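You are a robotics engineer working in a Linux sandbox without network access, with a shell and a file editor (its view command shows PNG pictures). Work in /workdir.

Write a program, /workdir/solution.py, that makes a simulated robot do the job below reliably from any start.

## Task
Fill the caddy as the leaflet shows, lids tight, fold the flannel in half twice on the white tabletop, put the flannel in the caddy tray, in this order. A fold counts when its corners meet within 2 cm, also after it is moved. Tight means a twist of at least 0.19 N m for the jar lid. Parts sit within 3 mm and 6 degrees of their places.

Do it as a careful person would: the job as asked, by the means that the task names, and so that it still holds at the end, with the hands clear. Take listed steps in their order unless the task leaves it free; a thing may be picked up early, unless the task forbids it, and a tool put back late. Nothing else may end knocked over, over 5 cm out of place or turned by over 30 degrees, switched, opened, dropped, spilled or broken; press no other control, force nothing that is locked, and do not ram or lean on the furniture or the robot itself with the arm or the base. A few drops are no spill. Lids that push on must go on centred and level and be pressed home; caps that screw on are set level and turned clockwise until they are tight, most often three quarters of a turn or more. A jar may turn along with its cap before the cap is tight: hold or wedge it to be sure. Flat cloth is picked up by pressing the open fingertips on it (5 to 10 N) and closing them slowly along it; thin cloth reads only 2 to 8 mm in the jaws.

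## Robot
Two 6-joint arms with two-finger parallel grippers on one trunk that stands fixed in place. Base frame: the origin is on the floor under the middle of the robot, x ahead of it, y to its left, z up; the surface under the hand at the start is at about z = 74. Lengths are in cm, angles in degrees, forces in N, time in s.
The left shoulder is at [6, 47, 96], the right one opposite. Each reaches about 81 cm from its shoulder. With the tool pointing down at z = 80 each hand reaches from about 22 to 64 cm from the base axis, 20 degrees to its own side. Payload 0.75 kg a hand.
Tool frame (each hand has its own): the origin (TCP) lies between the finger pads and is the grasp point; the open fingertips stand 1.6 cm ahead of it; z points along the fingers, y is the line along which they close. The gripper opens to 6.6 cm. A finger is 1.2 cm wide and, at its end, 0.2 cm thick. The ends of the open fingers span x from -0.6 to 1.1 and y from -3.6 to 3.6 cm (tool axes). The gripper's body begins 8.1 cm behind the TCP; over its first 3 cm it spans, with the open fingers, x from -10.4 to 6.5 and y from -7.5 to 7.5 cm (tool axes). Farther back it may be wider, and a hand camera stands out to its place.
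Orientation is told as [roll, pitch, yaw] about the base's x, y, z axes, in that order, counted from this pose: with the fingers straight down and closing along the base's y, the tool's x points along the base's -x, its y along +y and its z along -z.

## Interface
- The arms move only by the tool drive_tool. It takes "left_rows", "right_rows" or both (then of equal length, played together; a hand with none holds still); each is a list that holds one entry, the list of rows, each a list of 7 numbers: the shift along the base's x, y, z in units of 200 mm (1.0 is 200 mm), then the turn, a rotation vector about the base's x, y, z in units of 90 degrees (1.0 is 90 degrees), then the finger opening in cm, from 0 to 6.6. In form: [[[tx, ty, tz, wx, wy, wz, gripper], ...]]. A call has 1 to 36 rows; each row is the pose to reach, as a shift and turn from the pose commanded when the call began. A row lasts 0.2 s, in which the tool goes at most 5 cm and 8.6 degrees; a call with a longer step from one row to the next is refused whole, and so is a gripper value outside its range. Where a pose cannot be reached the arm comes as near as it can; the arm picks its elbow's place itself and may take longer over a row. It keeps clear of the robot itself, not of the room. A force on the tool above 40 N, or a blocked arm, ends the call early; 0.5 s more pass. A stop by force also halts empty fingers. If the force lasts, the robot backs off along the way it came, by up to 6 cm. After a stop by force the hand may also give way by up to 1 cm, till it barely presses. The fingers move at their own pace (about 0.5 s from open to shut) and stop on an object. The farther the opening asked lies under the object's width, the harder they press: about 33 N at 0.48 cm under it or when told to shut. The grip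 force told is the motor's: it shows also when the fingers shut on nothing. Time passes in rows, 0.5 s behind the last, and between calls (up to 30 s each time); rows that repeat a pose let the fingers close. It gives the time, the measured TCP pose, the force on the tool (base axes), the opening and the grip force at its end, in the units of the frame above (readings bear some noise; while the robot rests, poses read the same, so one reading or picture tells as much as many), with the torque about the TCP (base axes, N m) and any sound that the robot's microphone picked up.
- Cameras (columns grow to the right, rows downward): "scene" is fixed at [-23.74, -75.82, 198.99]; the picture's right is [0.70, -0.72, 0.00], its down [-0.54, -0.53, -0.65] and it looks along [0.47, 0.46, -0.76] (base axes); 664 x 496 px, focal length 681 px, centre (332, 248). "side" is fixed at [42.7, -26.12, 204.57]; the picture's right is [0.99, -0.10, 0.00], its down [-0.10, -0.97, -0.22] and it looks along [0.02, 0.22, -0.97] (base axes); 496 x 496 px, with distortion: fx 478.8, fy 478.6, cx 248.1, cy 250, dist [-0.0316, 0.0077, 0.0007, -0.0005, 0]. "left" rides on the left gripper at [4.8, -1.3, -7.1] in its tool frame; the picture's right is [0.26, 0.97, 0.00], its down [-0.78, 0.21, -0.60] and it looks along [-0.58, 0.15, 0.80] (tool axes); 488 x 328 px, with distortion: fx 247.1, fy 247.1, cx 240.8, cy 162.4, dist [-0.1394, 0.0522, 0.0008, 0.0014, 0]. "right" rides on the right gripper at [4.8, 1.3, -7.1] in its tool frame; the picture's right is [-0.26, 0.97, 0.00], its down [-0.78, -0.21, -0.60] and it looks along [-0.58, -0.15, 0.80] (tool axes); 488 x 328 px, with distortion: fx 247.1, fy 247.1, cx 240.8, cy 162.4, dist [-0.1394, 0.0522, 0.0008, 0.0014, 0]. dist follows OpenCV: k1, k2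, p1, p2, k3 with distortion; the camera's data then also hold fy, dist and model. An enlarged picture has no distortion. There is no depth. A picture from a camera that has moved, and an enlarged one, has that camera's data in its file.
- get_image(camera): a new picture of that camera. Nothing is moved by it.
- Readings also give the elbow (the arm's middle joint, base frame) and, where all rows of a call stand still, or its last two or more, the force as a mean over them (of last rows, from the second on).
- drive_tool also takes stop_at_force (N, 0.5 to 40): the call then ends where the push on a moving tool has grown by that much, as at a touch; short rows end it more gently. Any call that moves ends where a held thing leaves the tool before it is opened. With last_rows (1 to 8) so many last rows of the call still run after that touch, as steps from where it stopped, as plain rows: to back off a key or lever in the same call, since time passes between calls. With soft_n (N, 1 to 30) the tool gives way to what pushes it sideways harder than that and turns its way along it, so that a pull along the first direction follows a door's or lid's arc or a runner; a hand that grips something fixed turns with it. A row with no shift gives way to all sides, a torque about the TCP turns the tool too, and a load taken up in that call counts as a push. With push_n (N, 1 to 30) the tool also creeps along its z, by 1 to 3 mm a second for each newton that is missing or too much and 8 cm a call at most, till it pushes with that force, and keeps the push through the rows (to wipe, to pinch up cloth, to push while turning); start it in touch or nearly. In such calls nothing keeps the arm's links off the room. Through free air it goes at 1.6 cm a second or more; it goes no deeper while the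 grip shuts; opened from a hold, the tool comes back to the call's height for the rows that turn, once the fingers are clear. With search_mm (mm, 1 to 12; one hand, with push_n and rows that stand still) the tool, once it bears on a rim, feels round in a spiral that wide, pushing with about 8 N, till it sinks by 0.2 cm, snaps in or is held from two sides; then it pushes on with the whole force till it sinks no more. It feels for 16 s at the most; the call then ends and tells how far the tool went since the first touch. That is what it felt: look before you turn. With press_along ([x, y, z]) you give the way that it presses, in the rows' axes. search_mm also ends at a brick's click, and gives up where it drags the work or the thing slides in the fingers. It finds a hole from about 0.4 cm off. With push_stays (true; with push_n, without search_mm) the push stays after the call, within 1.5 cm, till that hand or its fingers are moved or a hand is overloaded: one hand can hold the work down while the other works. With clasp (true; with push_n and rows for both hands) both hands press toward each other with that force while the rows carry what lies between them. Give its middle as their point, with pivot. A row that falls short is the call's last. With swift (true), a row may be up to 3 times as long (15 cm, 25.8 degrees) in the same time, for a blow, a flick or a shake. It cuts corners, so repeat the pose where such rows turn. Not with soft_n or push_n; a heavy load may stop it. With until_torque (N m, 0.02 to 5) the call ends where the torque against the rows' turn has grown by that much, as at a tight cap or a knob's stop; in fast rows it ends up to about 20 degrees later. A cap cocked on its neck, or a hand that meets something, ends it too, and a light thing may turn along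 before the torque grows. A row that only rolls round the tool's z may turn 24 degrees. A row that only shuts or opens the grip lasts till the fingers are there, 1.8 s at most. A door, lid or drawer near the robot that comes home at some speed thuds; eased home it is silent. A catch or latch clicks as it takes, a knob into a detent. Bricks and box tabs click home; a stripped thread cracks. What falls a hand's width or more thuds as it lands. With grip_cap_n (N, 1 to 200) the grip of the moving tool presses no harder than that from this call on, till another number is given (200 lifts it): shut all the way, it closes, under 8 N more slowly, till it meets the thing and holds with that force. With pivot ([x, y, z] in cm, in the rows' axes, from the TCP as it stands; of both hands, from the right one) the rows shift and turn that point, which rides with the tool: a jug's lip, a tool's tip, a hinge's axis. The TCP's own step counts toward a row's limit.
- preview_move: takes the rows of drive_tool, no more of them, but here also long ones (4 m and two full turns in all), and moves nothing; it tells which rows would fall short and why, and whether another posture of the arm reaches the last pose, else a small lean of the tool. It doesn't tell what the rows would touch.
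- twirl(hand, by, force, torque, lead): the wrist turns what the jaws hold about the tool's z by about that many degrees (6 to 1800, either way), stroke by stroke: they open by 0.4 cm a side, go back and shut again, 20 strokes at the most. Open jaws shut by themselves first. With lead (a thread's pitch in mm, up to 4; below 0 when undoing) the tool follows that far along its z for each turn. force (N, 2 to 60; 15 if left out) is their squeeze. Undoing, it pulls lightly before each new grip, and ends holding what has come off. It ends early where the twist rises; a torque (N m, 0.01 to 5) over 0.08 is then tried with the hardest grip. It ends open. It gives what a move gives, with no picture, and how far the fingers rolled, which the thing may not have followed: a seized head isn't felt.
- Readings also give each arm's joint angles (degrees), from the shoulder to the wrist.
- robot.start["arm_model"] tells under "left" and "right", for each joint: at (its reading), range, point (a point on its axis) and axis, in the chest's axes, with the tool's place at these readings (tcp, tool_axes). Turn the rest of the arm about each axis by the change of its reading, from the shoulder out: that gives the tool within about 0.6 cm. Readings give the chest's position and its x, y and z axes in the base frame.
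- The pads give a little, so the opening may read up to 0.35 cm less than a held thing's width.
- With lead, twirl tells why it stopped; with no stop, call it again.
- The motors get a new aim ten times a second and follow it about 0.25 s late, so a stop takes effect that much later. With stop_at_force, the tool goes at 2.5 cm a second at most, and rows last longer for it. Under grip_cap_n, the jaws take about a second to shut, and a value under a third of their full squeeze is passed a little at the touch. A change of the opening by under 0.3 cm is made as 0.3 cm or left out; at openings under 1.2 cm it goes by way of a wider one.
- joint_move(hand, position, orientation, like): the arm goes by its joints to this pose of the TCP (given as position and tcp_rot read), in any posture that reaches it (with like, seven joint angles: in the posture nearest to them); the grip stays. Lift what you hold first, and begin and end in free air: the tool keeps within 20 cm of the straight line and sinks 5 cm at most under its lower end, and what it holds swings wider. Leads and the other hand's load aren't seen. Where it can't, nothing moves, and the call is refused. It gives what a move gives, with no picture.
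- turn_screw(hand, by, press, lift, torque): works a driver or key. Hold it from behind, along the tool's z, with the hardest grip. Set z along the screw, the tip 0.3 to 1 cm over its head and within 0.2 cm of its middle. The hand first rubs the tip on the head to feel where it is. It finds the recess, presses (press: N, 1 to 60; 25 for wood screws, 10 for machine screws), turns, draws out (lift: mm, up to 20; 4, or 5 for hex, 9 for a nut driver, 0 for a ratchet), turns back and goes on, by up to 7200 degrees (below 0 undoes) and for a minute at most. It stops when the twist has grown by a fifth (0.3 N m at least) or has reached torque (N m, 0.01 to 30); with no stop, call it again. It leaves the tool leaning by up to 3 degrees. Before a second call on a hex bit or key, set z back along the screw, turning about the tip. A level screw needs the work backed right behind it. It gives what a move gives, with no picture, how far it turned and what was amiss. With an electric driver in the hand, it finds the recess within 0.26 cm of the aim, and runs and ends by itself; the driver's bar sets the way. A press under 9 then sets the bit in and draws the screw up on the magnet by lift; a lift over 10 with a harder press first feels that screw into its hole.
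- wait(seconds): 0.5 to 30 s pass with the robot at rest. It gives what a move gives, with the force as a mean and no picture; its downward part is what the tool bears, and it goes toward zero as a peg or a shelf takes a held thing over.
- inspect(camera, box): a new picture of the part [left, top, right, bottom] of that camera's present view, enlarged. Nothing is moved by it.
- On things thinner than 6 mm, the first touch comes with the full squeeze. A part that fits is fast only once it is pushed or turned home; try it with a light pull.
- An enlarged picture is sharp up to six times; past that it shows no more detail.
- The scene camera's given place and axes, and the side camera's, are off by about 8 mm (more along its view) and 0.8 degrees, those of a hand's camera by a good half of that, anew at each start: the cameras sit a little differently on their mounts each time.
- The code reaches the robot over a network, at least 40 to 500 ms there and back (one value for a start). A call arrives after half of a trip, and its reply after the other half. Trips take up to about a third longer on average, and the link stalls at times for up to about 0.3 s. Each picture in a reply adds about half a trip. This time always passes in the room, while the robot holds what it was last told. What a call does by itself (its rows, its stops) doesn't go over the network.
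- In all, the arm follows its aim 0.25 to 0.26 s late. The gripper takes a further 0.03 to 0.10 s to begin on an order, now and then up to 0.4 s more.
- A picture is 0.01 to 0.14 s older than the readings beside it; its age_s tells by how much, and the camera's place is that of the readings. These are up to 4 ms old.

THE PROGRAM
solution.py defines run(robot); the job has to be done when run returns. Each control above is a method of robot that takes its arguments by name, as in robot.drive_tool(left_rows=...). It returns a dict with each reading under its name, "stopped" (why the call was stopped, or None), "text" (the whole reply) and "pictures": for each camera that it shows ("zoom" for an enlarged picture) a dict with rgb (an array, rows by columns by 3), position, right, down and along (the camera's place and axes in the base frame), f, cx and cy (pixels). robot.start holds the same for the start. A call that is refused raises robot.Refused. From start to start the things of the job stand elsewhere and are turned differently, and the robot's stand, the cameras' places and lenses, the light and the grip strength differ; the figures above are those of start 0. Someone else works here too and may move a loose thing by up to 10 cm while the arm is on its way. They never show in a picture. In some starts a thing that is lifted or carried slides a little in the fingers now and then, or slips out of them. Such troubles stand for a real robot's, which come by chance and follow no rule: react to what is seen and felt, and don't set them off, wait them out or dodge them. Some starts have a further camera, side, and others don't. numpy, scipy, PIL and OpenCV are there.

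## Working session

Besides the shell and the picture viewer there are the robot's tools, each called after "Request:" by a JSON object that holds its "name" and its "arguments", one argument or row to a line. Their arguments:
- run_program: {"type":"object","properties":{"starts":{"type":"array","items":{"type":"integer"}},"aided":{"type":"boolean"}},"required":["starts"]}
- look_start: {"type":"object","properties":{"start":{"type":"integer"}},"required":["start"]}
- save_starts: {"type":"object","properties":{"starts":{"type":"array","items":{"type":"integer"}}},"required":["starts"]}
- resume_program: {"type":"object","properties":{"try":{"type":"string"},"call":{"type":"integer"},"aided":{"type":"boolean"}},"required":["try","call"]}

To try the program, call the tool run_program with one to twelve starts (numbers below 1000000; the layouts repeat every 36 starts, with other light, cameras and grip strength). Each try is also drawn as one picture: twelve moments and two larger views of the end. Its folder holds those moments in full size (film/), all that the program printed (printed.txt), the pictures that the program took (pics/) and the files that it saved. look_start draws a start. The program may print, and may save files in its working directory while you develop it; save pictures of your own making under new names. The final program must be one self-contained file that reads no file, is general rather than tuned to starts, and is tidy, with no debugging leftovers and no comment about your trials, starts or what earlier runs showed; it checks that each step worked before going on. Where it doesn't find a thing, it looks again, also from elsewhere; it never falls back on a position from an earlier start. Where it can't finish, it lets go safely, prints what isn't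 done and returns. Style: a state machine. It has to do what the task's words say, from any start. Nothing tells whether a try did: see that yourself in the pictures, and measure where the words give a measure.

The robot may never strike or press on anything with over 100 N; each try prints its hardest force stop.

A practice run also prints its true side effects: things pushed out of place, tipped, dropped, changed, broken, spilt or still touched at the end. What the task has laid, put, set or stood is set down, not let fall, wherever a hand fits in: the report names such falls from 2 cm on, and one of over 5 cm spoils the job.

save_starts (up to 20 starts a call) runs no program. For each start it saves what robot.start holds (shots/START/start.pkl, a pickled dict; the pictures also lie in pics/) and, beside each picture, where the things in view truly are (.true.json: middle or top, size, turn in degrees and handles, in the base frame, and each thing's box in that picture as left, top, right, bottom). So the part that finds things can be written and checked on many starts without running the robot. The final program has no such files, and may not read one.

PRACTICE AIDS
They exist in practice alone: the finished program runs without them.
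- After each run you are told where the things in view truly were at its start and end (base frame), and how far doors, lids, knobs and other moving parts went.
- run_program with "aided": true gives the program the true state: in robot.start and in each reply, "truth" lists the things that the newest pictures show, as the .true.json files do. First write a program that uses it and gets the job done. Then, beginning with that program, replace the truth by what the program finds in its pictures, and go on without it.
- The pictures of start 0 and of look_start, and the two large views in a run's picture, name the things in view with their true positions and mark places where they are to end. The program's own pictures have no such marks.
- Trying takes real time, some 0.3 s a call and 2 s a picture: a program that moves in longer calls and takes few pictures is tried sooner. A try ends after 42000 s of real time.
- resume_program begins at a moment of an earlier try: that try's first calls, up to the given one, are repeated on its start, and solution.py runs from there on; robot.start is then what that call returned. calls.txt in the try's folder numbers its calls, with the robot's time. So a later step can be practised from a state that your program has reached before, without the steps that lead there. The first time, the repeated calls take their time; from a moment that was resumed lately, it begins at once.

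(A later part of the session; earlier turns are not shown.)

```bash
cd /workdir && wc -l src/*.py && cat src/72_touch.py
```

```text
    16 src/00_head.py
    92 src/10_geometry.py
    48 src/15_kinematics.py
   239 src/20_arm.py
   216 src/30_view.py
   109 src/35_caddy.py
   123 src/37_parts.py
   121 src/40_eyes.py
   107 src/50_bench.py
   117 src/55_scout.py
   165 src/60_handling.py
   127 src/62_fitting.py
    95 src/70_outline.py
   228 src/72_touch.py
   178 src/75_folding.py
   101 src/77_stowing.py
   169 src/90_job.py
  2251 total
# ---------------------------------------------------------------- fingertips on cloth

def fingertips_at(rotation, point):
    return frame(rotation, point - rotation @ TIP)


def resting_at(rotation, point):
    """The hand's pose with the lower edge of its fingertips on the point's level."""
    return fingertips_at(rotation, point + 0.6 * abs(rotation[2, 0]) * UP)


def spatula_at(way, point, width, lean):
    """The hand lies low, pointing along a way, with its lower fingertip at the point."""
    rotation = hand_rotation(heading(way) + math.pi / 2, math.radians(lean), heading(way))
    return fingertips_at(rotation, point + (width / 2 + 0.15) * rotation[:, 1] * np.sign(rotation[2, 1]))


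def between(knots, counts):
    """Even steps from each knot to the next, so many each time; the last knot is the last step."""
    return np.vstack([np.linspace(a, b, count, endpoint=False) for a, b, count in zip(knots, knots[1:], counts)]
                     + [knots[-1]])


def lay_track(rotation, end, way, knots, counts):
    """Poses that lay hanging cloth along a way, so many from each knot (distance before the end, height, lean) on."""
    return [fingertips_at(turn(np.cross(-way, UP) * math.radians(lean)) @ rotation, end - before * way + height * UP)
            for before, height, lean in between(knots, counts)]


class Toucher:
    """Finds the flannel, and lands on it, drags, pinches and lays it."""

    MARGINS = ((36, 1.5), (30, 0.8), (20, 0.3))

    def __init__(self, rig, eyes, bench, scout):
        self.rig, self.eyes, self.bench, self.scout = rig, eyes, bench, scout

    def border_from_above(self, places, level):
        points = [np.zeros((0, 3))]
        for x, y in places:
            arms = self.rig.arms if y > -6 else self.rig.arms[::-1]
            view = self.scout.overlook(arms[0], x, y, 30.0) or self.scout.overlook(arms[1], x, y, 30.0)
            if view:
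                points.append(cloth_border(view, level))
        return np.vstack(points)

    def find(self, expected, level=TABLE_Z + 0.2):
        """The flannel's outline; it is looked for where it is expected, then all over the table."""
        guess, seen = expected, 0.0
        for attempt in range(4):
            (x, y), reach = guess.middle[:2], np.ptp(guess.corners[:, 0]) / 2
            places = [(x - 1, y)] if reach < 10 and not attempt else [(x - 0.7 * reach, y), (x + 0.55 * reach, y)]
            points = self.border_from_above(places, level)
            if len(points) < 60 or attempt == 2:
                points = self.border_from_above([(30, 12), (43, 12), (55, 12), (40, 38), (42, -22)], level)
            if len(points) >= 60:
                corners, seen = fit_sides(box_around(points, expected.forward), points)
                guess = Outline(corners)
                spy_outline(self, guess, seen, points)  #dbg
                if seen.min() > 0.45 and guess.sides.min() > 0.4 * SHEET:
                    return guess
        raise Trouble("the flannel's outline is not in sight")

    def look_down(self, arm, outline, sides, depth=SHEET):
        """The outline, corrected by what the hand's camera shows of these sides, within that depth of the first."""
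        points = cloth_border(self.eyes.look(arm.side), outline.corners[0, 2])
        points = points[(points - outline.spot(sides[0], 0.0)) @ outline.inward(sides[0]) < depth]
        corners, seen = fit_sides(outline.corners, points, (3.5, 2.0, 0.8, 0.4))
        dbg('DOWN', arm.side, seen, length(corners - outline.corners))  #dbg
        if seen[list(sides)].min() < 0.06:
            raise Trouble("the flannel is not where it was")
        return Outline(corners)

    def fits(self, poses, cloth, elbow, gap):
        """Whether the hands reach their poses ({arm: poses}), and they and the cloth's points keep clear of things."""
        obstacles, to_caddy = self.bench.obstacles(), inverse(self.eyes.caddy)
        return (all((np.abs(carry(to_caddy, point)[:2]) - CADDY_HALF).max() > gap / 2 for point in cloth)
                and all(arm.reaches(pose, elbow, 125.0) for arm in poses for pose in poses[arm])
                and all(hand_gap(carry(inverse(pose), obstacles), 6.0) > gap
                        and self.bench.room_gap(pose) > -4 * (pose[0, 3] > 45) for arm in poses for pose in poses[arm]))

    def first_fit(self, options, demands, purpose, margins=MARGINS):
        """The first option with room for the hands and the cloth; demands(option) gives their poses and points."""
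        for elbow, gap in margins:
            for option in options:
                if self.fits(*demands(option), elbow, gap):
                    return option
        raise Trouble(f"there is no room to {purpose}")

    def come_over(self, goals, grip=None):
        """Bring the hands to poses above the flannel, passing over the caddy's things."""
        rig = self.rig
        if len(goals) == 1:
            self.scout.park(rig.other(*goals))
        low = {arm: shifted(arm.pose, (Scout.TRAVEL_Z - arm.place[2]) * UP) for arm in goals
               if arm.place[2] < Scout.TRAVEL_Z - 1}
        if low:
            rig.move_all(low)
        rig.move_all({arm: shifted(pose, max(Scout.TRAVEL_Z - pose[2, 3], 0) * UP) for arm, pose in goals.items()},
                     4.0, grip)

    def land(self, places, width, force, pulls=None):
        """Set the open fingertips down at their places ({arm: (rotation, point)}) and bear on them.

        Returns the commands that keep up the force, and the points touched.
        """
        rig = self.rig
        poses = {arm: resting_at(*place) for arm, place in places.items()}
        rig.move_all({arm: shifted(pose, 2.5 * UP) for arm, pose in poses.items()}, grip=width)
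        rig.move_all({arm: shifted(pose, 0.9 * UP) for arm, pose in poses.items()}, 1.0)
        for height in (0.8, 0.7, 0.6):
            if max(length((arm.place - pose[:3, 3])[:2]) for arm, pose in poses.items()) > 0.07:
                rig.follow({arm: arm.line(shifted(pose, height * UP), 1.0, least=3) for arm, pose in poses.items()})
        paths = {arm: arm.line(pose, 0.3, least=3) for arm, pose in poses.items()}
        down = {arm: arm.commands(path) for arm, path in paths.items()}
        self.play({arm: rows + [arm.pressing(rows[-1], f) for f in (2, 4, 5)] for arm, rows in down.items()})
        touched, commands = {}, {}
        for arm, (rotation, point) in places.items():
            point = at_height(point, arm.lowest)
            touched[arm] = point + (pulls[arm] if pulls else 0)
            here, there = (arm.joints_for(resting_at(rotation, p)) for p in (point, touched[arm]))
            middle, half = arm.slack(here)
            base = here + middle + half * np.sign(paths[arm][-1] - paths[arm][0])
            commands[arm] = [arm.pressing(base + (there - here) * part, f)
                             for part, f in ((0.5, 5), (1, 5), (1, (5 + force) / 2), (1, force))]
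        self.play(commands)
        return {arm: rows[-1] for arm, rows in commands.items()}, touched

    def play(self, commands, grips=None):
        stop = self.rig.play(commands, grips)
        if stop:
            raise Trouble(stop)

    def shut(self, hold, rows=2):
        """Close the fingers slowly, each step taking that many rows, while the arms keep their commands."""
        for _ in range(4):
            widths = {arm: np.append(np.repeat(np.arange(min(arm.grip, arm.width + 0.1) - 0.33, 0.2, -0.33), rows),
                                     [0.0] * 3) for arm in hold}
            count = max(len(some) for some in widths.values())
            if not self.rig.play({arm: [hold[arm]] * count for arm in hold}, widths):
                return

    def rise(self, hold, height):
        """Ease the force off and lift the hands straight up."""
        paths = {arm: arm.commands(arm.line(shifted(arm.pose, (height + 0.1) * UP), max(0.4, height / 4), least=3))
                 for arm in hold}
        self.play({arm: list(np.linspace(hold[arm], path[0], 4)[1:-1]) + path for arm, path in paths.items()})

    def slip_under(self, arm, way, points, width, lean):
        """Slide the lower fingertip along the table through the points, and close on the cloth that lies on it."""
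        rig = self.rig

        def pose(point, z, opening=width, leaning=lean):
            return spatula_at(way, at_height(point, z), opening, leaning)

        rig.move(arm, pose(points[0], TABLE_Z + 8, leaning=lean - 6), pose(points[0], TABLE_Z + 1.2), grip=width)
        rig.follow({arm: arm.line(pose(points[0], TABLE_Z + 0.6), 1.0, least=3)})
        rig.press(arm, pose(points[0], TABLE_Z - 0.1), 4.0, 0.3)
        level = arm.lowest
        steps = between(points, np.ceil(length(np.diff(points, axis=0)) / 0.42).astype(int))
        self.play({arm: [arm.pressing(command, 2.0)
                         for command in arm.commands([arm.joints_for(pose(step, level)) for step in steps])]})
        parts = np.linspace(1, 0, 9)[1:]
        commands = arm.commands([arm.joints_for(pose(points[-1], level + 0.45 - 0.3 * part, part * width,
                                                     49 + (lean - 49) * part)) for part in parts])
        if rig.play({arm: commands + commands[-1:] * 2}, {arm: parts * width}):
            self.shut({arm: commands[-1]})
        dbg('SCOOP', arm.side, level - TABLE_Z, arm.width)  #dbg

    def drag(self, outline, goal, hands, width, stretch=0.0):
        """Slide the flannel to a goal; hands: {arm: (x, y, yaw, lean)} in the flannel's own axes."""
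        begin, end = table_values(outline.pose), table_values(goal.pose)
        end[2] = begin[2] + math.degrees(wrap(math.radians(end[2] - begin[2])))

        def track(arm, option, count, level=outline.corners[0, 2]):
            (x, y, yaw, lean), (twist, more, share) = hands[arm], option
            rotation = hand_rotation(math.radians(yaw + twist), math.radians(lean + more))
            return [table_pose(*(begin + (end - begin) * part))
                    @ resting_at(rotation, np.array([x, share * y + np.sign(y) * stretch * part, level - TABLE_Z]))
                    for part in np.linspace(0, 1, count)]

        def effort(option):
            return abs(option[0]) / 30 + option[1] / 10 + 6 * (1 - option[2])

        options = list(itertools.product((0, -25, 25, -50, 50, -90, 90), (0, 10, 20, 30), (1.0, 0.65)))
        tracks = [{option: track(arm, option, 5) for option in options} for arm in hands]
        usable = [[option for option in options if self.fits({arm: some[option]}, [], *self.MARGINS[-1])]
                  for arm, some in zip(hands, tracks)]
        choices = ([some[option] for some, option in zip(tracks, choice)] + [choice] for choice in
                   sorted(itertools.product(*usable), key=lambda choice: sum(map(effort, choice))))
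        choices = [choice for choice in itertools.islice(choices, 400) if len(hands) == 1 or all(
            hand_gap(carry(inverse(one) @ other, HAND_SKIN), width) > 1.0 for one, other in zip(*choice[:2]))]
        chosen = dict(zip(hands, self.first_fit(choices, lambda choice: (dict(zip(hands, choice)), []),
                                                "drag the flannel")[-1]))
        dbg('DRAG', begin, end, list(chosen.values()))  #dbg
        first = {arm: track(arm, option, 1)[0] for arm, option in chosen.items()}
        self.come_over(first, width)
        _, touched = self.land({arm: (pose[:3, :3], at_height(carry(pose, TIP), outline.corners[0, 2]))
                                for arm, pose in first.items()}, width, 5.0)
        count = 8 + int(length(end[:2] - begin[:2]) / 1.5 + abs(end[2] - begin[2]) / 7)
        commands = {arm: [arm.pressing(command, 4.5) for command in
                          arm.commands([arm.joints_for(pose) for pose in track(arm, option, count, touched[arm][2])])]
                    for arm, option in chosen.items()}
        self.play(commands)
        self.rise({arm: rows[-1] for arm, rows in commands.items()}, 4.0)

    def lay(self, tracks, way):
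        """Lay what hangs from the hands along their tracks, open the fingers and lift them off."""
        rig = self.rig
        rig.move_all({arm: shifted(track[0], 3 * UP) for arm, track in tracks.items()}, 1.5)
        rig.follow({arm: arm.line(track[0], 1.5) + [arm.joints_for(pose) for pose in track]
                    for arm, track in tracks.items()})
        widths = [1, 2, 3, 4, 5, 6, 6]
        rig.play({arm: arm.commands([arm.joints_for(shifted(track[-1], width * (0.1 * UP + 0.35 * way)))
                                     for width in widths]) for arm, track in tracks.items()},
                 dict.fromkeys(tracks, widths))
        rig.move_all({arm: shifted(arm.pose, 7 * UP + 1.5 * way) for arm in tracks}, 1.5)

    def put_down(self):
        """Lower cloth that is still in the fingers onto what lies below, and let go."""
        holding = [arm for arm in self.rig.arms if arm.grip < 0.5]
        if holding:
            over_caddy = min((np.abs(carry(inverse(self.eyes.caddy), arm.tip)[:2]) - CADDY_HALF).max()
                             for arm in holding) < 8
            drop = max(min(arm.tip[2] for arm in holding) - TABLE_Z - (4.0 if over_caddy else 1.0), 0)
            self.rig.play({arm: arm.commands(arm.line(shifted(arm.pose, -drop * UP), 1.2)) for arm in holding},
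                          stop_at_force=15)
            self.rig.play({arm: [arm.q + arm.lag] * 5 for arm in holding}, dict.fromkeys(holding, [1, 2, 3, 4, 5]))
```

```bash
cd /workdir && cat src/75_folding.py
```

```text
# ---------------------------------------------------------------- folding the flannel

AHEAD = np.array([1.0, 0.0, 0.0])
ASIDE = np.array([0.0, 1.0, 0.0])
HALF_SHEET = SHEET / 2


def edge_rotation(inward, lean, camera_inside):
    """The fingers close along an edge of the flannel and lean toward its inside."""
    return hand_rotation(heading(-inward if camera_inside else inward), math.radians(lean), heading(inward))


class Folder(Toucher):
    """Makes the first fold by pinching up the middle line, and the second by turning one end over like a page."""

    LINES = np.arange(1.0, 24.0, 1.0)
    # The way of the strip's end while it is turned over. For the left hand, then for the right one: how far the
    # fingertips are from the far end, their height, the hand's lean to its own side, and how far it trails.
    LIFTED = (28.7, 6.5, 60, 50, 28.4, 5.6, 8, 38)
    DRAWN = (21.0, 10.8, 60, 35, 22.0, 10.0, 8, 15)
    RISING = (DRAWN, (17.0, 10.8, 60, 0, 17.0, 10.0, 18, 0), (12.5, 8.9, 59, -25, 12.2, 7.9, 23, 0))
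    SINKING = (RISING[-1], (9.0, 7.3, 58, -42, 8.7, 6.3, 26, 0), (3.2, 2.6, 54, -80, 4.2, 2.2, 30, 0),
               (2.2, 0.8, 50, -90, 3.2, 0.8, 30, 0))

    def sheet_place(self):
        """Where the open flannel is to lie for the first fold."""
        def demands(sheet):
            pinches = {arm: resting_at(edge_rotation(sheet.inward(side), 14, False), sheet.spot(side, 2.5))
                       for arm, side in zip(self.rig.arms, (LEFT, RIGHT))}
            tracks = self.sheet_tracks(sheet, {arm: carry(pose, TIP) for arm, pose in pinches.items()})
            sweep = sheet.middle - 5 * AHEAD + 16.7 * with_height(circle(24), 0.0)
            return ({arm: [pinches[arm], *tracks[arm][::-4], tracks[arm][0]] for arm in tracks},
                    np.vstack([sheet.border, sweep]))

        options = [Outline.placed(x, y, 0, SHEET, SHEET) for y in self.LINES for x in (42.0, 39.5)]
        return self.first_fit(options, demands, "fold the flannel")

    def spread(self, sheet, goal):
        """Draw the open flannel to its place by the near corners, stretching it flat."""
        x, y = 3.0 - sheet.depth / 2, sheet.sides[NEAR] / 2 - 2.5
        self.drag(sheet, goal, {self.rig.left: (x, y, -90, 10), self.rig.right: (x, -y, 90, 10)}, 2.0,
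                  float(np.clip((SHEET - sheet.sides[NEAR]) / 2 + 0.3, 0.3, 1.3)))

    def sheet_tracks(self, sheet, held):
        hang, apart = HALF_SHEET - 1.7, length(held[self.rig.left] - held[self.rig.right])
        knots = [(hang + 7, hang + 0.5, 10), (hang + 5.5, hang - 1.5, 8), (hang - 1, hang - 3, 3), (6, 5.5, 0),
                 (1.5, 0.3, 0), (0, 0.3, 0)]
        end = sheet.middle - 12 * AHEAD
        return {arm: lay_track(edge_rotation(-sign * ASIDE, 14, False),
                               at_height(end + sign * apart / 2 * ASIDE, held[arm][2] + 0.35), -AHEAD, knots,
                               (2, 6, 7, 7, 1))
                for arm, sign in zip(self.rig.arms, (1, -1))}

    def fold_sheet(self, sheet):
        """The first fold: each hand pinches up one end of the middle line. Returns where the strip should lie."""
        left, right = self.rig.arms
        sides = {left: LEFT, right: RIGHT}
        self.come_over({arm: resting_at(edge_rotation(sheet.inward(side), 14, False), sheet.spot(side, 2.5) + 13 * UP)
                        for arm, side in sides.items()}, 4.0)
        spots = {arm: self.look_down(arm, sheet, (side, NEAR, FAR)).spot(side, 2.5) for arm, side in sides.items()}
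        outward = {arm: unit(spots[arm] - spots[self.rig.other(arm)]) for arm in spots}
        rotations = {arm: edge_rotation(-outward[arm], 14, False) for arm in spots}
        hold, held = self.land({arm: (rotations[arm], spots[arm] + 0.1 * UP) for arm in spots}, 4.0, 7.0,
                               {arm: 0.3 * outward[arm] for arm in spots})
        self.shut(hold)
        dbg('PINCH1', left.width, right.width)  #dbg
        self.check_layers(2, left, right)
        self.rig.move_all({arm: resting_at(rotations[arm], held[arm] + (HALF_SHEET + 1.8) * UP) for arm in held}, 1.5)
        self.check_layers(2, left, right)
        self.lay(self.sheet_tracks(sheet, held), -AHEAD)
        return Outline.placed(sheet.middle[0] - 6.3, sheet.middle[1], 0, HALF_SHEET, SHEET)

    @staticmethod
    def check_layers(layers, *arms):
        if not all(0.045 * layers < arm.width < 0.1 * layers + 0.25 for arm in arms):
            raise Trouble("the fingers do not hold the flannel as meant")

    @staticmethod
    def entry(strip):
        """The right hand's heading, and its fingertip's way in under the raised end and along to the open corners."""
        corner, along, across = strip.corners[1], strip.inward(RIGHT), strip.inward(NEAR)
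        return unit(along - 0.1 * across), np.array([corner + a * along + c * across
                                                      for a, c in ((-1, 7.2), (2, 6.8), (3, 8), (3, 11.7))])

    def page_poses(self, strip, knot):
        """Both hands with the strip's near end in their fingers, at a knot of its way to the far end."""
        left, right = self.rig.arms
        corner, back = at_height(strip.corners[3], TABLE_Z), strip.inward(LEFT)
        across = np.cross(UP, back)
        return {left: fingertips_at(edge_rotation(across, knot[2], True) @ rot_z(math.radians(knot[3])),
                                    corner + knot[0] * back + knot[1] * UP - 12.7 * across),
                right: fingertips_at(turn(across * math.radians(knot[7])) @ edge_rotation(-across, knot[6], False),
                                     corner + knot[4] * back + knot[5] * UP - 2.1 * across)}

    def page_demands(self, strip):
        turning = [self.page_poses(strip, knot) for knot in (*self.RISING, *self.SINKING)]
        turning.append({arm: shifted(pose, 4 * AHEAD + 1.5 * ASIDE) for arm, pose in turning[-1].items()})
        return {arm: [both[arm] for both in turning] for arm in self.rig.arms}

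    def drawn_back(self, strip):
        """The places to which the strip may be drawn back, so that both hands reach its far end."""
        return [Outline(strip.corners + (strip.spot(LEFT, 0.0)[0] - x) * strip.inward(LEFT)) for x in (51, 49.5, 48)]

    def strip_place(self):
        """Where the strip is to lie, lengthwise and with its fold on the left, for the second fold."""
        def demands(strip):
            way, points = self.entry(strip)
            poses = self.page_demands(self.drawn_back(strip)[-1])
            poses[self.rig.right] += [spatula_at(way, point, Arm.OPEN, 54) for point in points[::3]]
            return poses, strip.border

        options = [Outline.placed(48.8, y, -90, HALF_SHEET, SHEET) for y in self.LINES - 1]
        return self.first_fit(options, demands, "fold the flannel again")

    def turn_strip(self, strip, goal):
        self.drag(strip, goal, {self.rig.left: (0, 8, 0, 28), self.rig.right: (0, -11, 90, 18)}, 1.5, 0.35)

    def take_end(self, strip):
        """Take both layers of the strip's near end by their faces; returns the strip as last seen.

        The left hand gets under the first fold and raises it, so that the right one can get under the open corners.
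        """
        rig, (left, right) = self.rig, self.rig.arms
        along, across = strip.inward(RIGHT), strip.inward(NEAR)
        self.come_over({left: spatula_at(across, strip.corners[1] + 4 * along + 14 * UP, 5.0, 24),
                        right: spatula_at(along, strip.corners[2] + 4 * across + 14 * UP, 5.0, 24)}, 5.0)
        strip = self.look_down(left, strip, (RIGHT, NEAR, FAR))
        spy_fold(self, 'begin')  #dbg
        along, across = strip.inward(RIGHT), strip.inward(NEAR)
        spot = strip.corners[1] + 2.2 * along
        self.slip_under(left, across, np.array([spot - 1.5 * across, spot + 2.6 * across]), 5.0, 58)
        spy_fold(self, 'grip', left)  #dbg
        self.check_layers(2, left)
        rig.move(left, spatula_at(across, spot + along + 3.5 * across + 5.5 * UP, 0.0, 52), pace=1.0)
        spy_fold(self, 'ramp', left)  #dbg
        self.slip_under(right, *self.entry(strip), Arm.OPEN, 54)
        spy_fold(self, 'clamp', right)  #dbg
        self.check_layers(2, left, right)
        return strip

    def turn_page(self, strip, knots, counts):
        left, right = self.rig.arms
        poses = [self.page_poses(strip, knot) for knot in between(knots, counts)[1:]]
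        self.rig.follow({arm: [arm.joints_for(both[arm]) for both in poses] for arm in (left, right)})
        self.check_layers(2, left, right)

    def fold_strip(self, strip):
        """The second fold. Returns where the packet should lie."""
        rig, right = self.rig, self.rig.right
        strip = self.take_end(strip)
        rig.move_all(self.page_poses(strip, self.LIFTED), 1.0)
        strip = self.first_fit(self.drawn_back(strip), lambda option: (self.page_demands(option), []),
                               "turn the flannel's end over", ((42, -1.0), (30, -1.0), (12, -3.0)))
        rig.move_all(self.page_poses(strip, self.DRAWN), 1.0)
        spy_fold(self, 'back')  #dbg
        self.turn_page(strip, self.RISING, (6, 5))
        strip = self.look_down(right, strip, (LEFT, FAR), 9.0)
        spy_fold(self, 'seen', strip)  #dbg
        rig.move_all(self.page_poses(strip, self.SINKING[0]), 0.8)
        self.turn_page(strip, self.SINKING, (4, 8, 4))
        spy_fold(self, 'laid')  #dbg
        self.let_page_go(-strip.inward(LEFT))
        spy_fold(self, 'end')  #dbg
        return Outline.placed(*strip.spot(LEFT, HALF_SHEET / 2)[:2], math.degrees(heading(-strip.inward(LEFT))),
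                              HALF_SHEET, HALF_SHEET)

    def let_page_go(self, along):
        """The left hand draws its finger out sideways; then the right one opens and tips its corners over."""
        rig, (left, right) = self.rig, self.rig.arms
        aside, begin = np.cross(UP, along), left.pose
        upper, widths = begin[:3, 1] * np.sign(begin[2, 1]), [1.0, 1.5] + [2.0] * 7
        rig.play({left: left.commands([left.joints_for(shifted(begin, width / 2 * upper + 0.7 * max(k - 2, 0) * aside))
                                       for k, width in enumerate(widths)])}, {left: widths})
        begin, widths = right.pose, [1, 2, 3, 4, 5, 6, 6, 6, 6]
        rig.play({right: right.commands([right.joints_for(shifted(begin, 0.1 * k * UP + 0.5 * (k + 1) * along))
                                         for k in range(9)])}, {right: widths})
        rig.move_all({arm: shifted(arm.pose, 7 * UP + sign * 2 * aside - along)
                      for arm, sign in ((left, 1), (right, -1))}, 1.5)
```

```bash
cd /workdir && cat src/77_stowing.py src/90_job.py; cat dev/mk2.sh; cat dev/exp36.py
```

```text
# ---------------------------------------------------------------- putting the flannel into the tray

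class Stower(Folder):
    """Slips one finger under the packet's fold, and carries it hanging into the tray."""

    DEPTH = 5.0

    def scoop_way(self, packet):
        return packet.inward(NEAR), np.array([packet.spot(NEAR, depth) for depth in (-1.3, self.DEPTH)])

    def packet_place(self, packet):
        """Where the packet is to lie for the right hand to get under it; it is left where it is if that will do."""
        def demands(option):
            way, points = self.scoop_way(option)
            return {self.rig.right: [spatula_at(way, point, 5.0, 58) for point in points]}, option.border

        options = [Outline.placed(x, y, yaw, HALF_SHEET, HALF_SHEET)
                   for y in self.LINES + 2 for x, yaw in ((47, 5), (49, 15), (48, 25))]
        return self.first_fit([packet] + options, demands, "take up the flannel")

    def slide_packet(self, packet, goal):
        self.drag(packet, goal, {self.rig.left: (-1, 0, -45, 12)}, Arm.OPEN)

    def take_up(self, packet):
        """Take the packet by its fold and lift it till it hangs; returns how far it hangs below the fingertips."""
        arm, way = self.rig.right, packet.inward(NEAR)
        self.come_over({arm: spatula_at(way, packet.spot(NEAR, 1.0) + 14 * UP, 5.0, 24)}, 5.0)
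        packet = self.look_down(arm, packet, (NEAR, RIGHT, FAR))
        way, points = self.scoop_way(packet)
        self.slip_under(arm, way, points, 5.0, 58)
        spy_stow(self, 'scoop', packet)  #dbg
        self.check_layers(4, arm)
        hang = packet.depth - self.DEPTH + 0.7
        tip, rotation = arm.tip, hand_rotation(heading(way) + math.pi / 2, math.radians(10), heading(way))
        options = [fingertips_at(rotation, at_height(tip, TABLE_Z + hang + 7) - 7 * way - aside * ASIDE)
                   for aside in range(3, 24, 3)]
        high = self.first_fit(options, lambda pose: ({arm: [pose]}, []), "lift the flannel")
        self.rig.move(arm, shifted(arm.pose, 3 * UP - 1.5 * way), high, pace=1.5)
        spy_stow(self, 'hang', hang)  #dbg
        self.check_layers(4, arm)
        return hang

    def tray_track(self, hang):
        """The way along which the packet is drawn into the tray, and the hand's poses."""
        arm, caddy = self.rig.right, self.eyes.caddy
        tray = carry(caddy, [*TRAY_MIDDLE, CADDY_FLOOR + 0.2])

        def track(option):
            way, quarter, lean, outward = option
            rotation = (turn(np.cross(toward(arm.bearing(tray)), UP) * math.radians(outward))
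                        @ hand_rotation(heading(way) + quarter * math.pi / 2))
            knots = [(hang + 5, hang + 2.5, lean), (hang + 3, hang, lean), (hang - 2, hang - 3.5, lean), (3, 4, 10),
                     (1, 0.8, 10), (0, 0.8, 10)]
            return lay_track(rotation, tray + (hang - 7.6) * way, way, knots, (3, 6, 6, 4, 1))

        def effort(option):
            roll = abs(arm.joints_for(track(option)[-1])[5] - arm.q[5])
            return option[2] / 10 + option[3] / 6 + roll / 3 + 2 * abs(option[0] @ caddy[:3, 1]) - 1.5 * option[1]

        options = itertools.product((caddy[:3, 0], -caddy[:3, 0], -caddy[:3, 1]), (1, -1), (10, 22), (0, 8, 16, 24))
        option = self.first_fit(sorted(options, key=effort), lambda option: (
            {arm: track(option)[::-3] + [track(option)[0], shifted(track(option)[-1], 2.1 * option[0] + 0.6 * UP)]}, []),
            "lay the flannel into the tray", self.MARGINS[1:])
        dbg('TRAY', option[0] @ caddy[:3, :2], option[1:])  #dbg
        return option[0], track(option)

    def look_past_cloth(self):
        view = self.eyes.look("right")
        view.clear[cv2.dilate((view.material("purple") > 0.5).astype(np.uint8), np.ones((9, 9), np.uint8)) > 0] = 0
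        return view

    def stow(self, packet):
        """Carry the packet into the tray, wherever the caddy now stands. Returns where it should lie."""
        arm = self.rig.right
        hang = self.take_up(packet)
        for _ in range(3):
            way, track = self.tray_track(hang)
            above = shifted(track[len(track) // 2], (Scout.TRAVEL_Z + hang - track[len(track) // 2][2, 3]) * UP)
            self.scout.travel(arm, above, above[2, 3], pace=2.5)
            self.check_layers(4, arm)
            fit = self.scout.caddy_view(self.look_past_cloth(), 4.0)
            if fit:
                self.eyes.caddy = table_pose(*table_values(fit.pose))
                way, track = self.tray_track(hang)
                self.rig.move(arm, shifted(track[0], (above[2, 3] - track[0][2, 3]) * UP), pace=2.5)
                self.lay({arm: track}, way)
                spy_stow(self, 'tray', way)  #dbg
                x, y, _ = carry(self.eyes.caddy, [*TRAY_MIDDLE, 0.0])
                return Outline.placed(x, y, math.degrees(heading(-way)), HALF_SHEET, HALF_SHEET)
            self.scout.find_caddy(self.look_past_cloth)
        raise Trouble("the caddy is not where it was")

    def tuck_in(self, packet):
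        """Slide a packet that lies partly on the tray's rim to the tray's middle. Returns where it should lie."""
        caddy = self.eyes.caddy
        yaw = heading(packet.forward)
        yaw -= wrap(4 * (yaw - heading(caddy[:3, 0]))) / 4
        goal = Outline.placed(*carry(caddy, [*TRAY_MIDDLE, 0.0])[:2], math.degrees(yaw), HALF_SHEET, HALF_SHEET)
        lead = 3.0 * unit(carry(inverse(packet.pose), goal.middle))
        self.drag(packet, goal, {self.rig.right: (*lead[:2], math.degrees(heading(lead)) % 180 - 90, 0)}, Arm.OPEN)
        return goal
# ---------------------------------------------------------------- the job

class Job:
    """The state machine: each state does one step, checks it and returns the next state."""

    TRIES = 4

    def __init__(self, robot):
        self.robot = robot
        self.rig = Rig(robot)
        self.eyes = Eyes(self.rig)
        self.bench = Bench(self.eyes)
        self.scout = Scout(self.rig, self.eyes, self.bench)
        self.fitter = Fitter(self.rig, self.eyes, self.bench, self.scout)
        self.folder = Stower(self.rig, self.eyes, self.bench, self.scout)
        self.flannel = Outline.placed(47.0, 7.0, 0.0, SHEET, SHEET)
        self.folds = 0
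        self.drags = 0
        self.calibrated = False
        self.to_do = list(PARTS)
        self.troubles = 0

    def run(self):
        state = self.choose
        while state:
            try:
                state = state()
            except (Trouble, self.robot.Refused) as trouble:
                print(f"{state.__name__}: {trouble}")
                report_trouble(self, state, trouble)  #dbg
                self.troubles += 1
                state = self.recover if self.troubles < self.TRIES else self.give_up

    def choose(self):
        if not self.calibrated:
            return self.calibrate
        if not self.to_do:
            return self.view_flannel
        part = self.to_do[0]
        if part in self.bench.seated:
            return self.secure
        if part not in self.bench.loose:
            return self.survey
        in_reach = self.fitter.plan(self.rig.right, part, self.bench.loose[part]).score > 0.7
        return self.seat if in_reach else self.hand_over

    def calibrate(self):
        self.scout.calibrate()
        self.calibrated, self.troubles = True, 0
        return self.choose

    def survey(self):
        self.scout.survey([part for part in self.to_do if part not in self.bench.loose])
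        return self.choose

    def hand_over(self):
        """The left hand stands the next part where the right one can take it."""
        arm, part = self.rig.left, self.to_do[0]
        self.scout.locate(arm, part)
        spot, plan = self.fitter.staging(part)
        self.fitter.pick(arm, part, plan)
        self.fitter.set_down(arm, part, spot, plan)
        return self.seat

    def seat(self):
        arm, part = self.rig.right, self.to_do[0]
        self.scout.locate(arm, part)
        plan = self.fitter.plan(arm, part, self.bench.loose[part])
        if plan.score < -0.3:
            raise Trouble(f"the right hand cannot take the {part.name} to its seat")
        self.fitter.pick(arm, part, plan)
        self.fitter.insert(arm, part, plan)
        return self.secure

    def secure(self):
        """Tighten the part if it is a lid or cap, and see that it sits right."""
        part = self.to_do[0]
        if part is LID:
            self.fitter.tighten_lid()
        elif part is CAP:
            self.fitter.press_cap()
        else:
            self.scout.travel(self.rig.right, shifted(self.fitter.on_top, 2.5 * UP), self.fitter.on_top[2, 3] + 2.0)
        if not self.fitter.is_seated(part):
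            raise Trouble(f"the {part.name} does not sit right")
        tell(self.robot, self.eyes, NAME[part])  #dbg
        self.to_do.pop(0)
        self.troubles = 0
        return self.choose

    def view_flannel(self):
        """See how the flannel lies; that tells what is to be done with it next."""
        expected = self.flannel
        level = TABLE_Z + 0.1 + 0.15 * expected.folds + CADDY_FLOOR * self.in_tray(expected.middle)
        self.flannel = self.folder.find(expected, level)
        if self.flannel.folds < expected.folds:
            raise Trouble("the flannel does not lie as it was laid")
        if self.flannel.folds > self.folds:
            self.troubles = self.drags = 0
        self.folds = self.flannel.folds
        if self.folds == 2 and self.in_tray(self.flannel.middle):
            return self.finish if self.in_tray(self.flannel.corners) else self.tuck_in
        return (self.fold_once, self.fold_twice, self.stow)[self.folds]

    def in_tray(self, points):
        return bool(np.abs(carry(inverse(self.eyes.caddy), points)[..., :2] - TRAY_MIDDLE).max() < TRAY_HALF + 0.3)

    def in_place(self, goal, drag):
        """Whether the flannel lies at the goal; if not, it is dragged there and has to be viewed again."""
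        if goal is self.flannel or self.drags and self.flannel.lies_as(goal, 1.5 * self.drags, 4.0 * self.drags):
            return True
        if self.drags == self.TRIES:
            raise Trouble("the flannel does not follow the fingers")
        self.drags += 1
        drag(self.flannel, goal)
        self.flannel = goal
        return False

    def fold_once(self):
        if self.in_place(self.folder.sheet_place(), self.folder.spread):
            self.flannel = self.folder.fold_sheet(self.flannel)
        return self.view_flannel

    def fold_twice(self):
        if self.in_place(self.folder.strip_place(), self.folder.turn_strip):
            self.flannel = self.folder.fold_strip(self.flannel)
        return self.view_flannel

    def stow(self):
        if self.in_place(self.folder.packet_place(self.flannel), self.folder.slide_packet):
            self.flannel = self.folder.stow(self.flannel)
        return self.view_flannel

    def tuck_in(self):
        self.drags += 1
        if self.drags > self.TRIES:
            raise Trouble("the flannel does not follow the fingers")
        self.flannel = self.folder.tuck_in(self.flannel)
        return self.view_flannel

    def recover(self):
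        """Empty the hands and lift them; what was being handled has to be looked for anew."""
        self.fitter.put_back() if self.to_do else self.folder.put_down()
        self.lift_hands()
        if self.to_do:
            self.bench.loose.pop(self.to_do[0], None)
        return self.choose

    def lift_hands(self):
        for arm in self.rig.arms:
            if arm.place[2] < Scout.TRAVEL_Z:
                self.rig.set_grip(arm, min(arm.width + 1.0, Arm.OPEN))
                self.rig.move(arm, shifted(arm.pose, (Scout.TRAVEL_Z - arm.place[2]) * UP), pace=1.5)

    def give_up(self):
        for step in (self.fitter.put_back, self.lift_hands):
            try:
                step()
            except (Trouble, self.robot.Refused) as trouble:
                print(f"while letting go: {trouble}")
        print("not done: " + ", ".join(part.name for part in self.to_do))

    def finish(self):
        self.lift_hands()
        print("done")


def run(robot):
    Job(robot).run()
#!/bin/bash
cd /workdir; rm -f cache/count; cat src/*.py dev/harness.py dev/calib0.py dev/show.py "$@" > solution.py; python3 -m py_compile solution.py && echo ok
def main(robot):
    robot=Logged(robot); job=Job(robot); cached_calibration(robot,job.rig,job.eyes,job.scout); job.calibrated=True; job.run()
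    job.scout.park(job.rig.right); job.eyes.look('scene'); tell(robot,job.eyes,*NAME.values())
```

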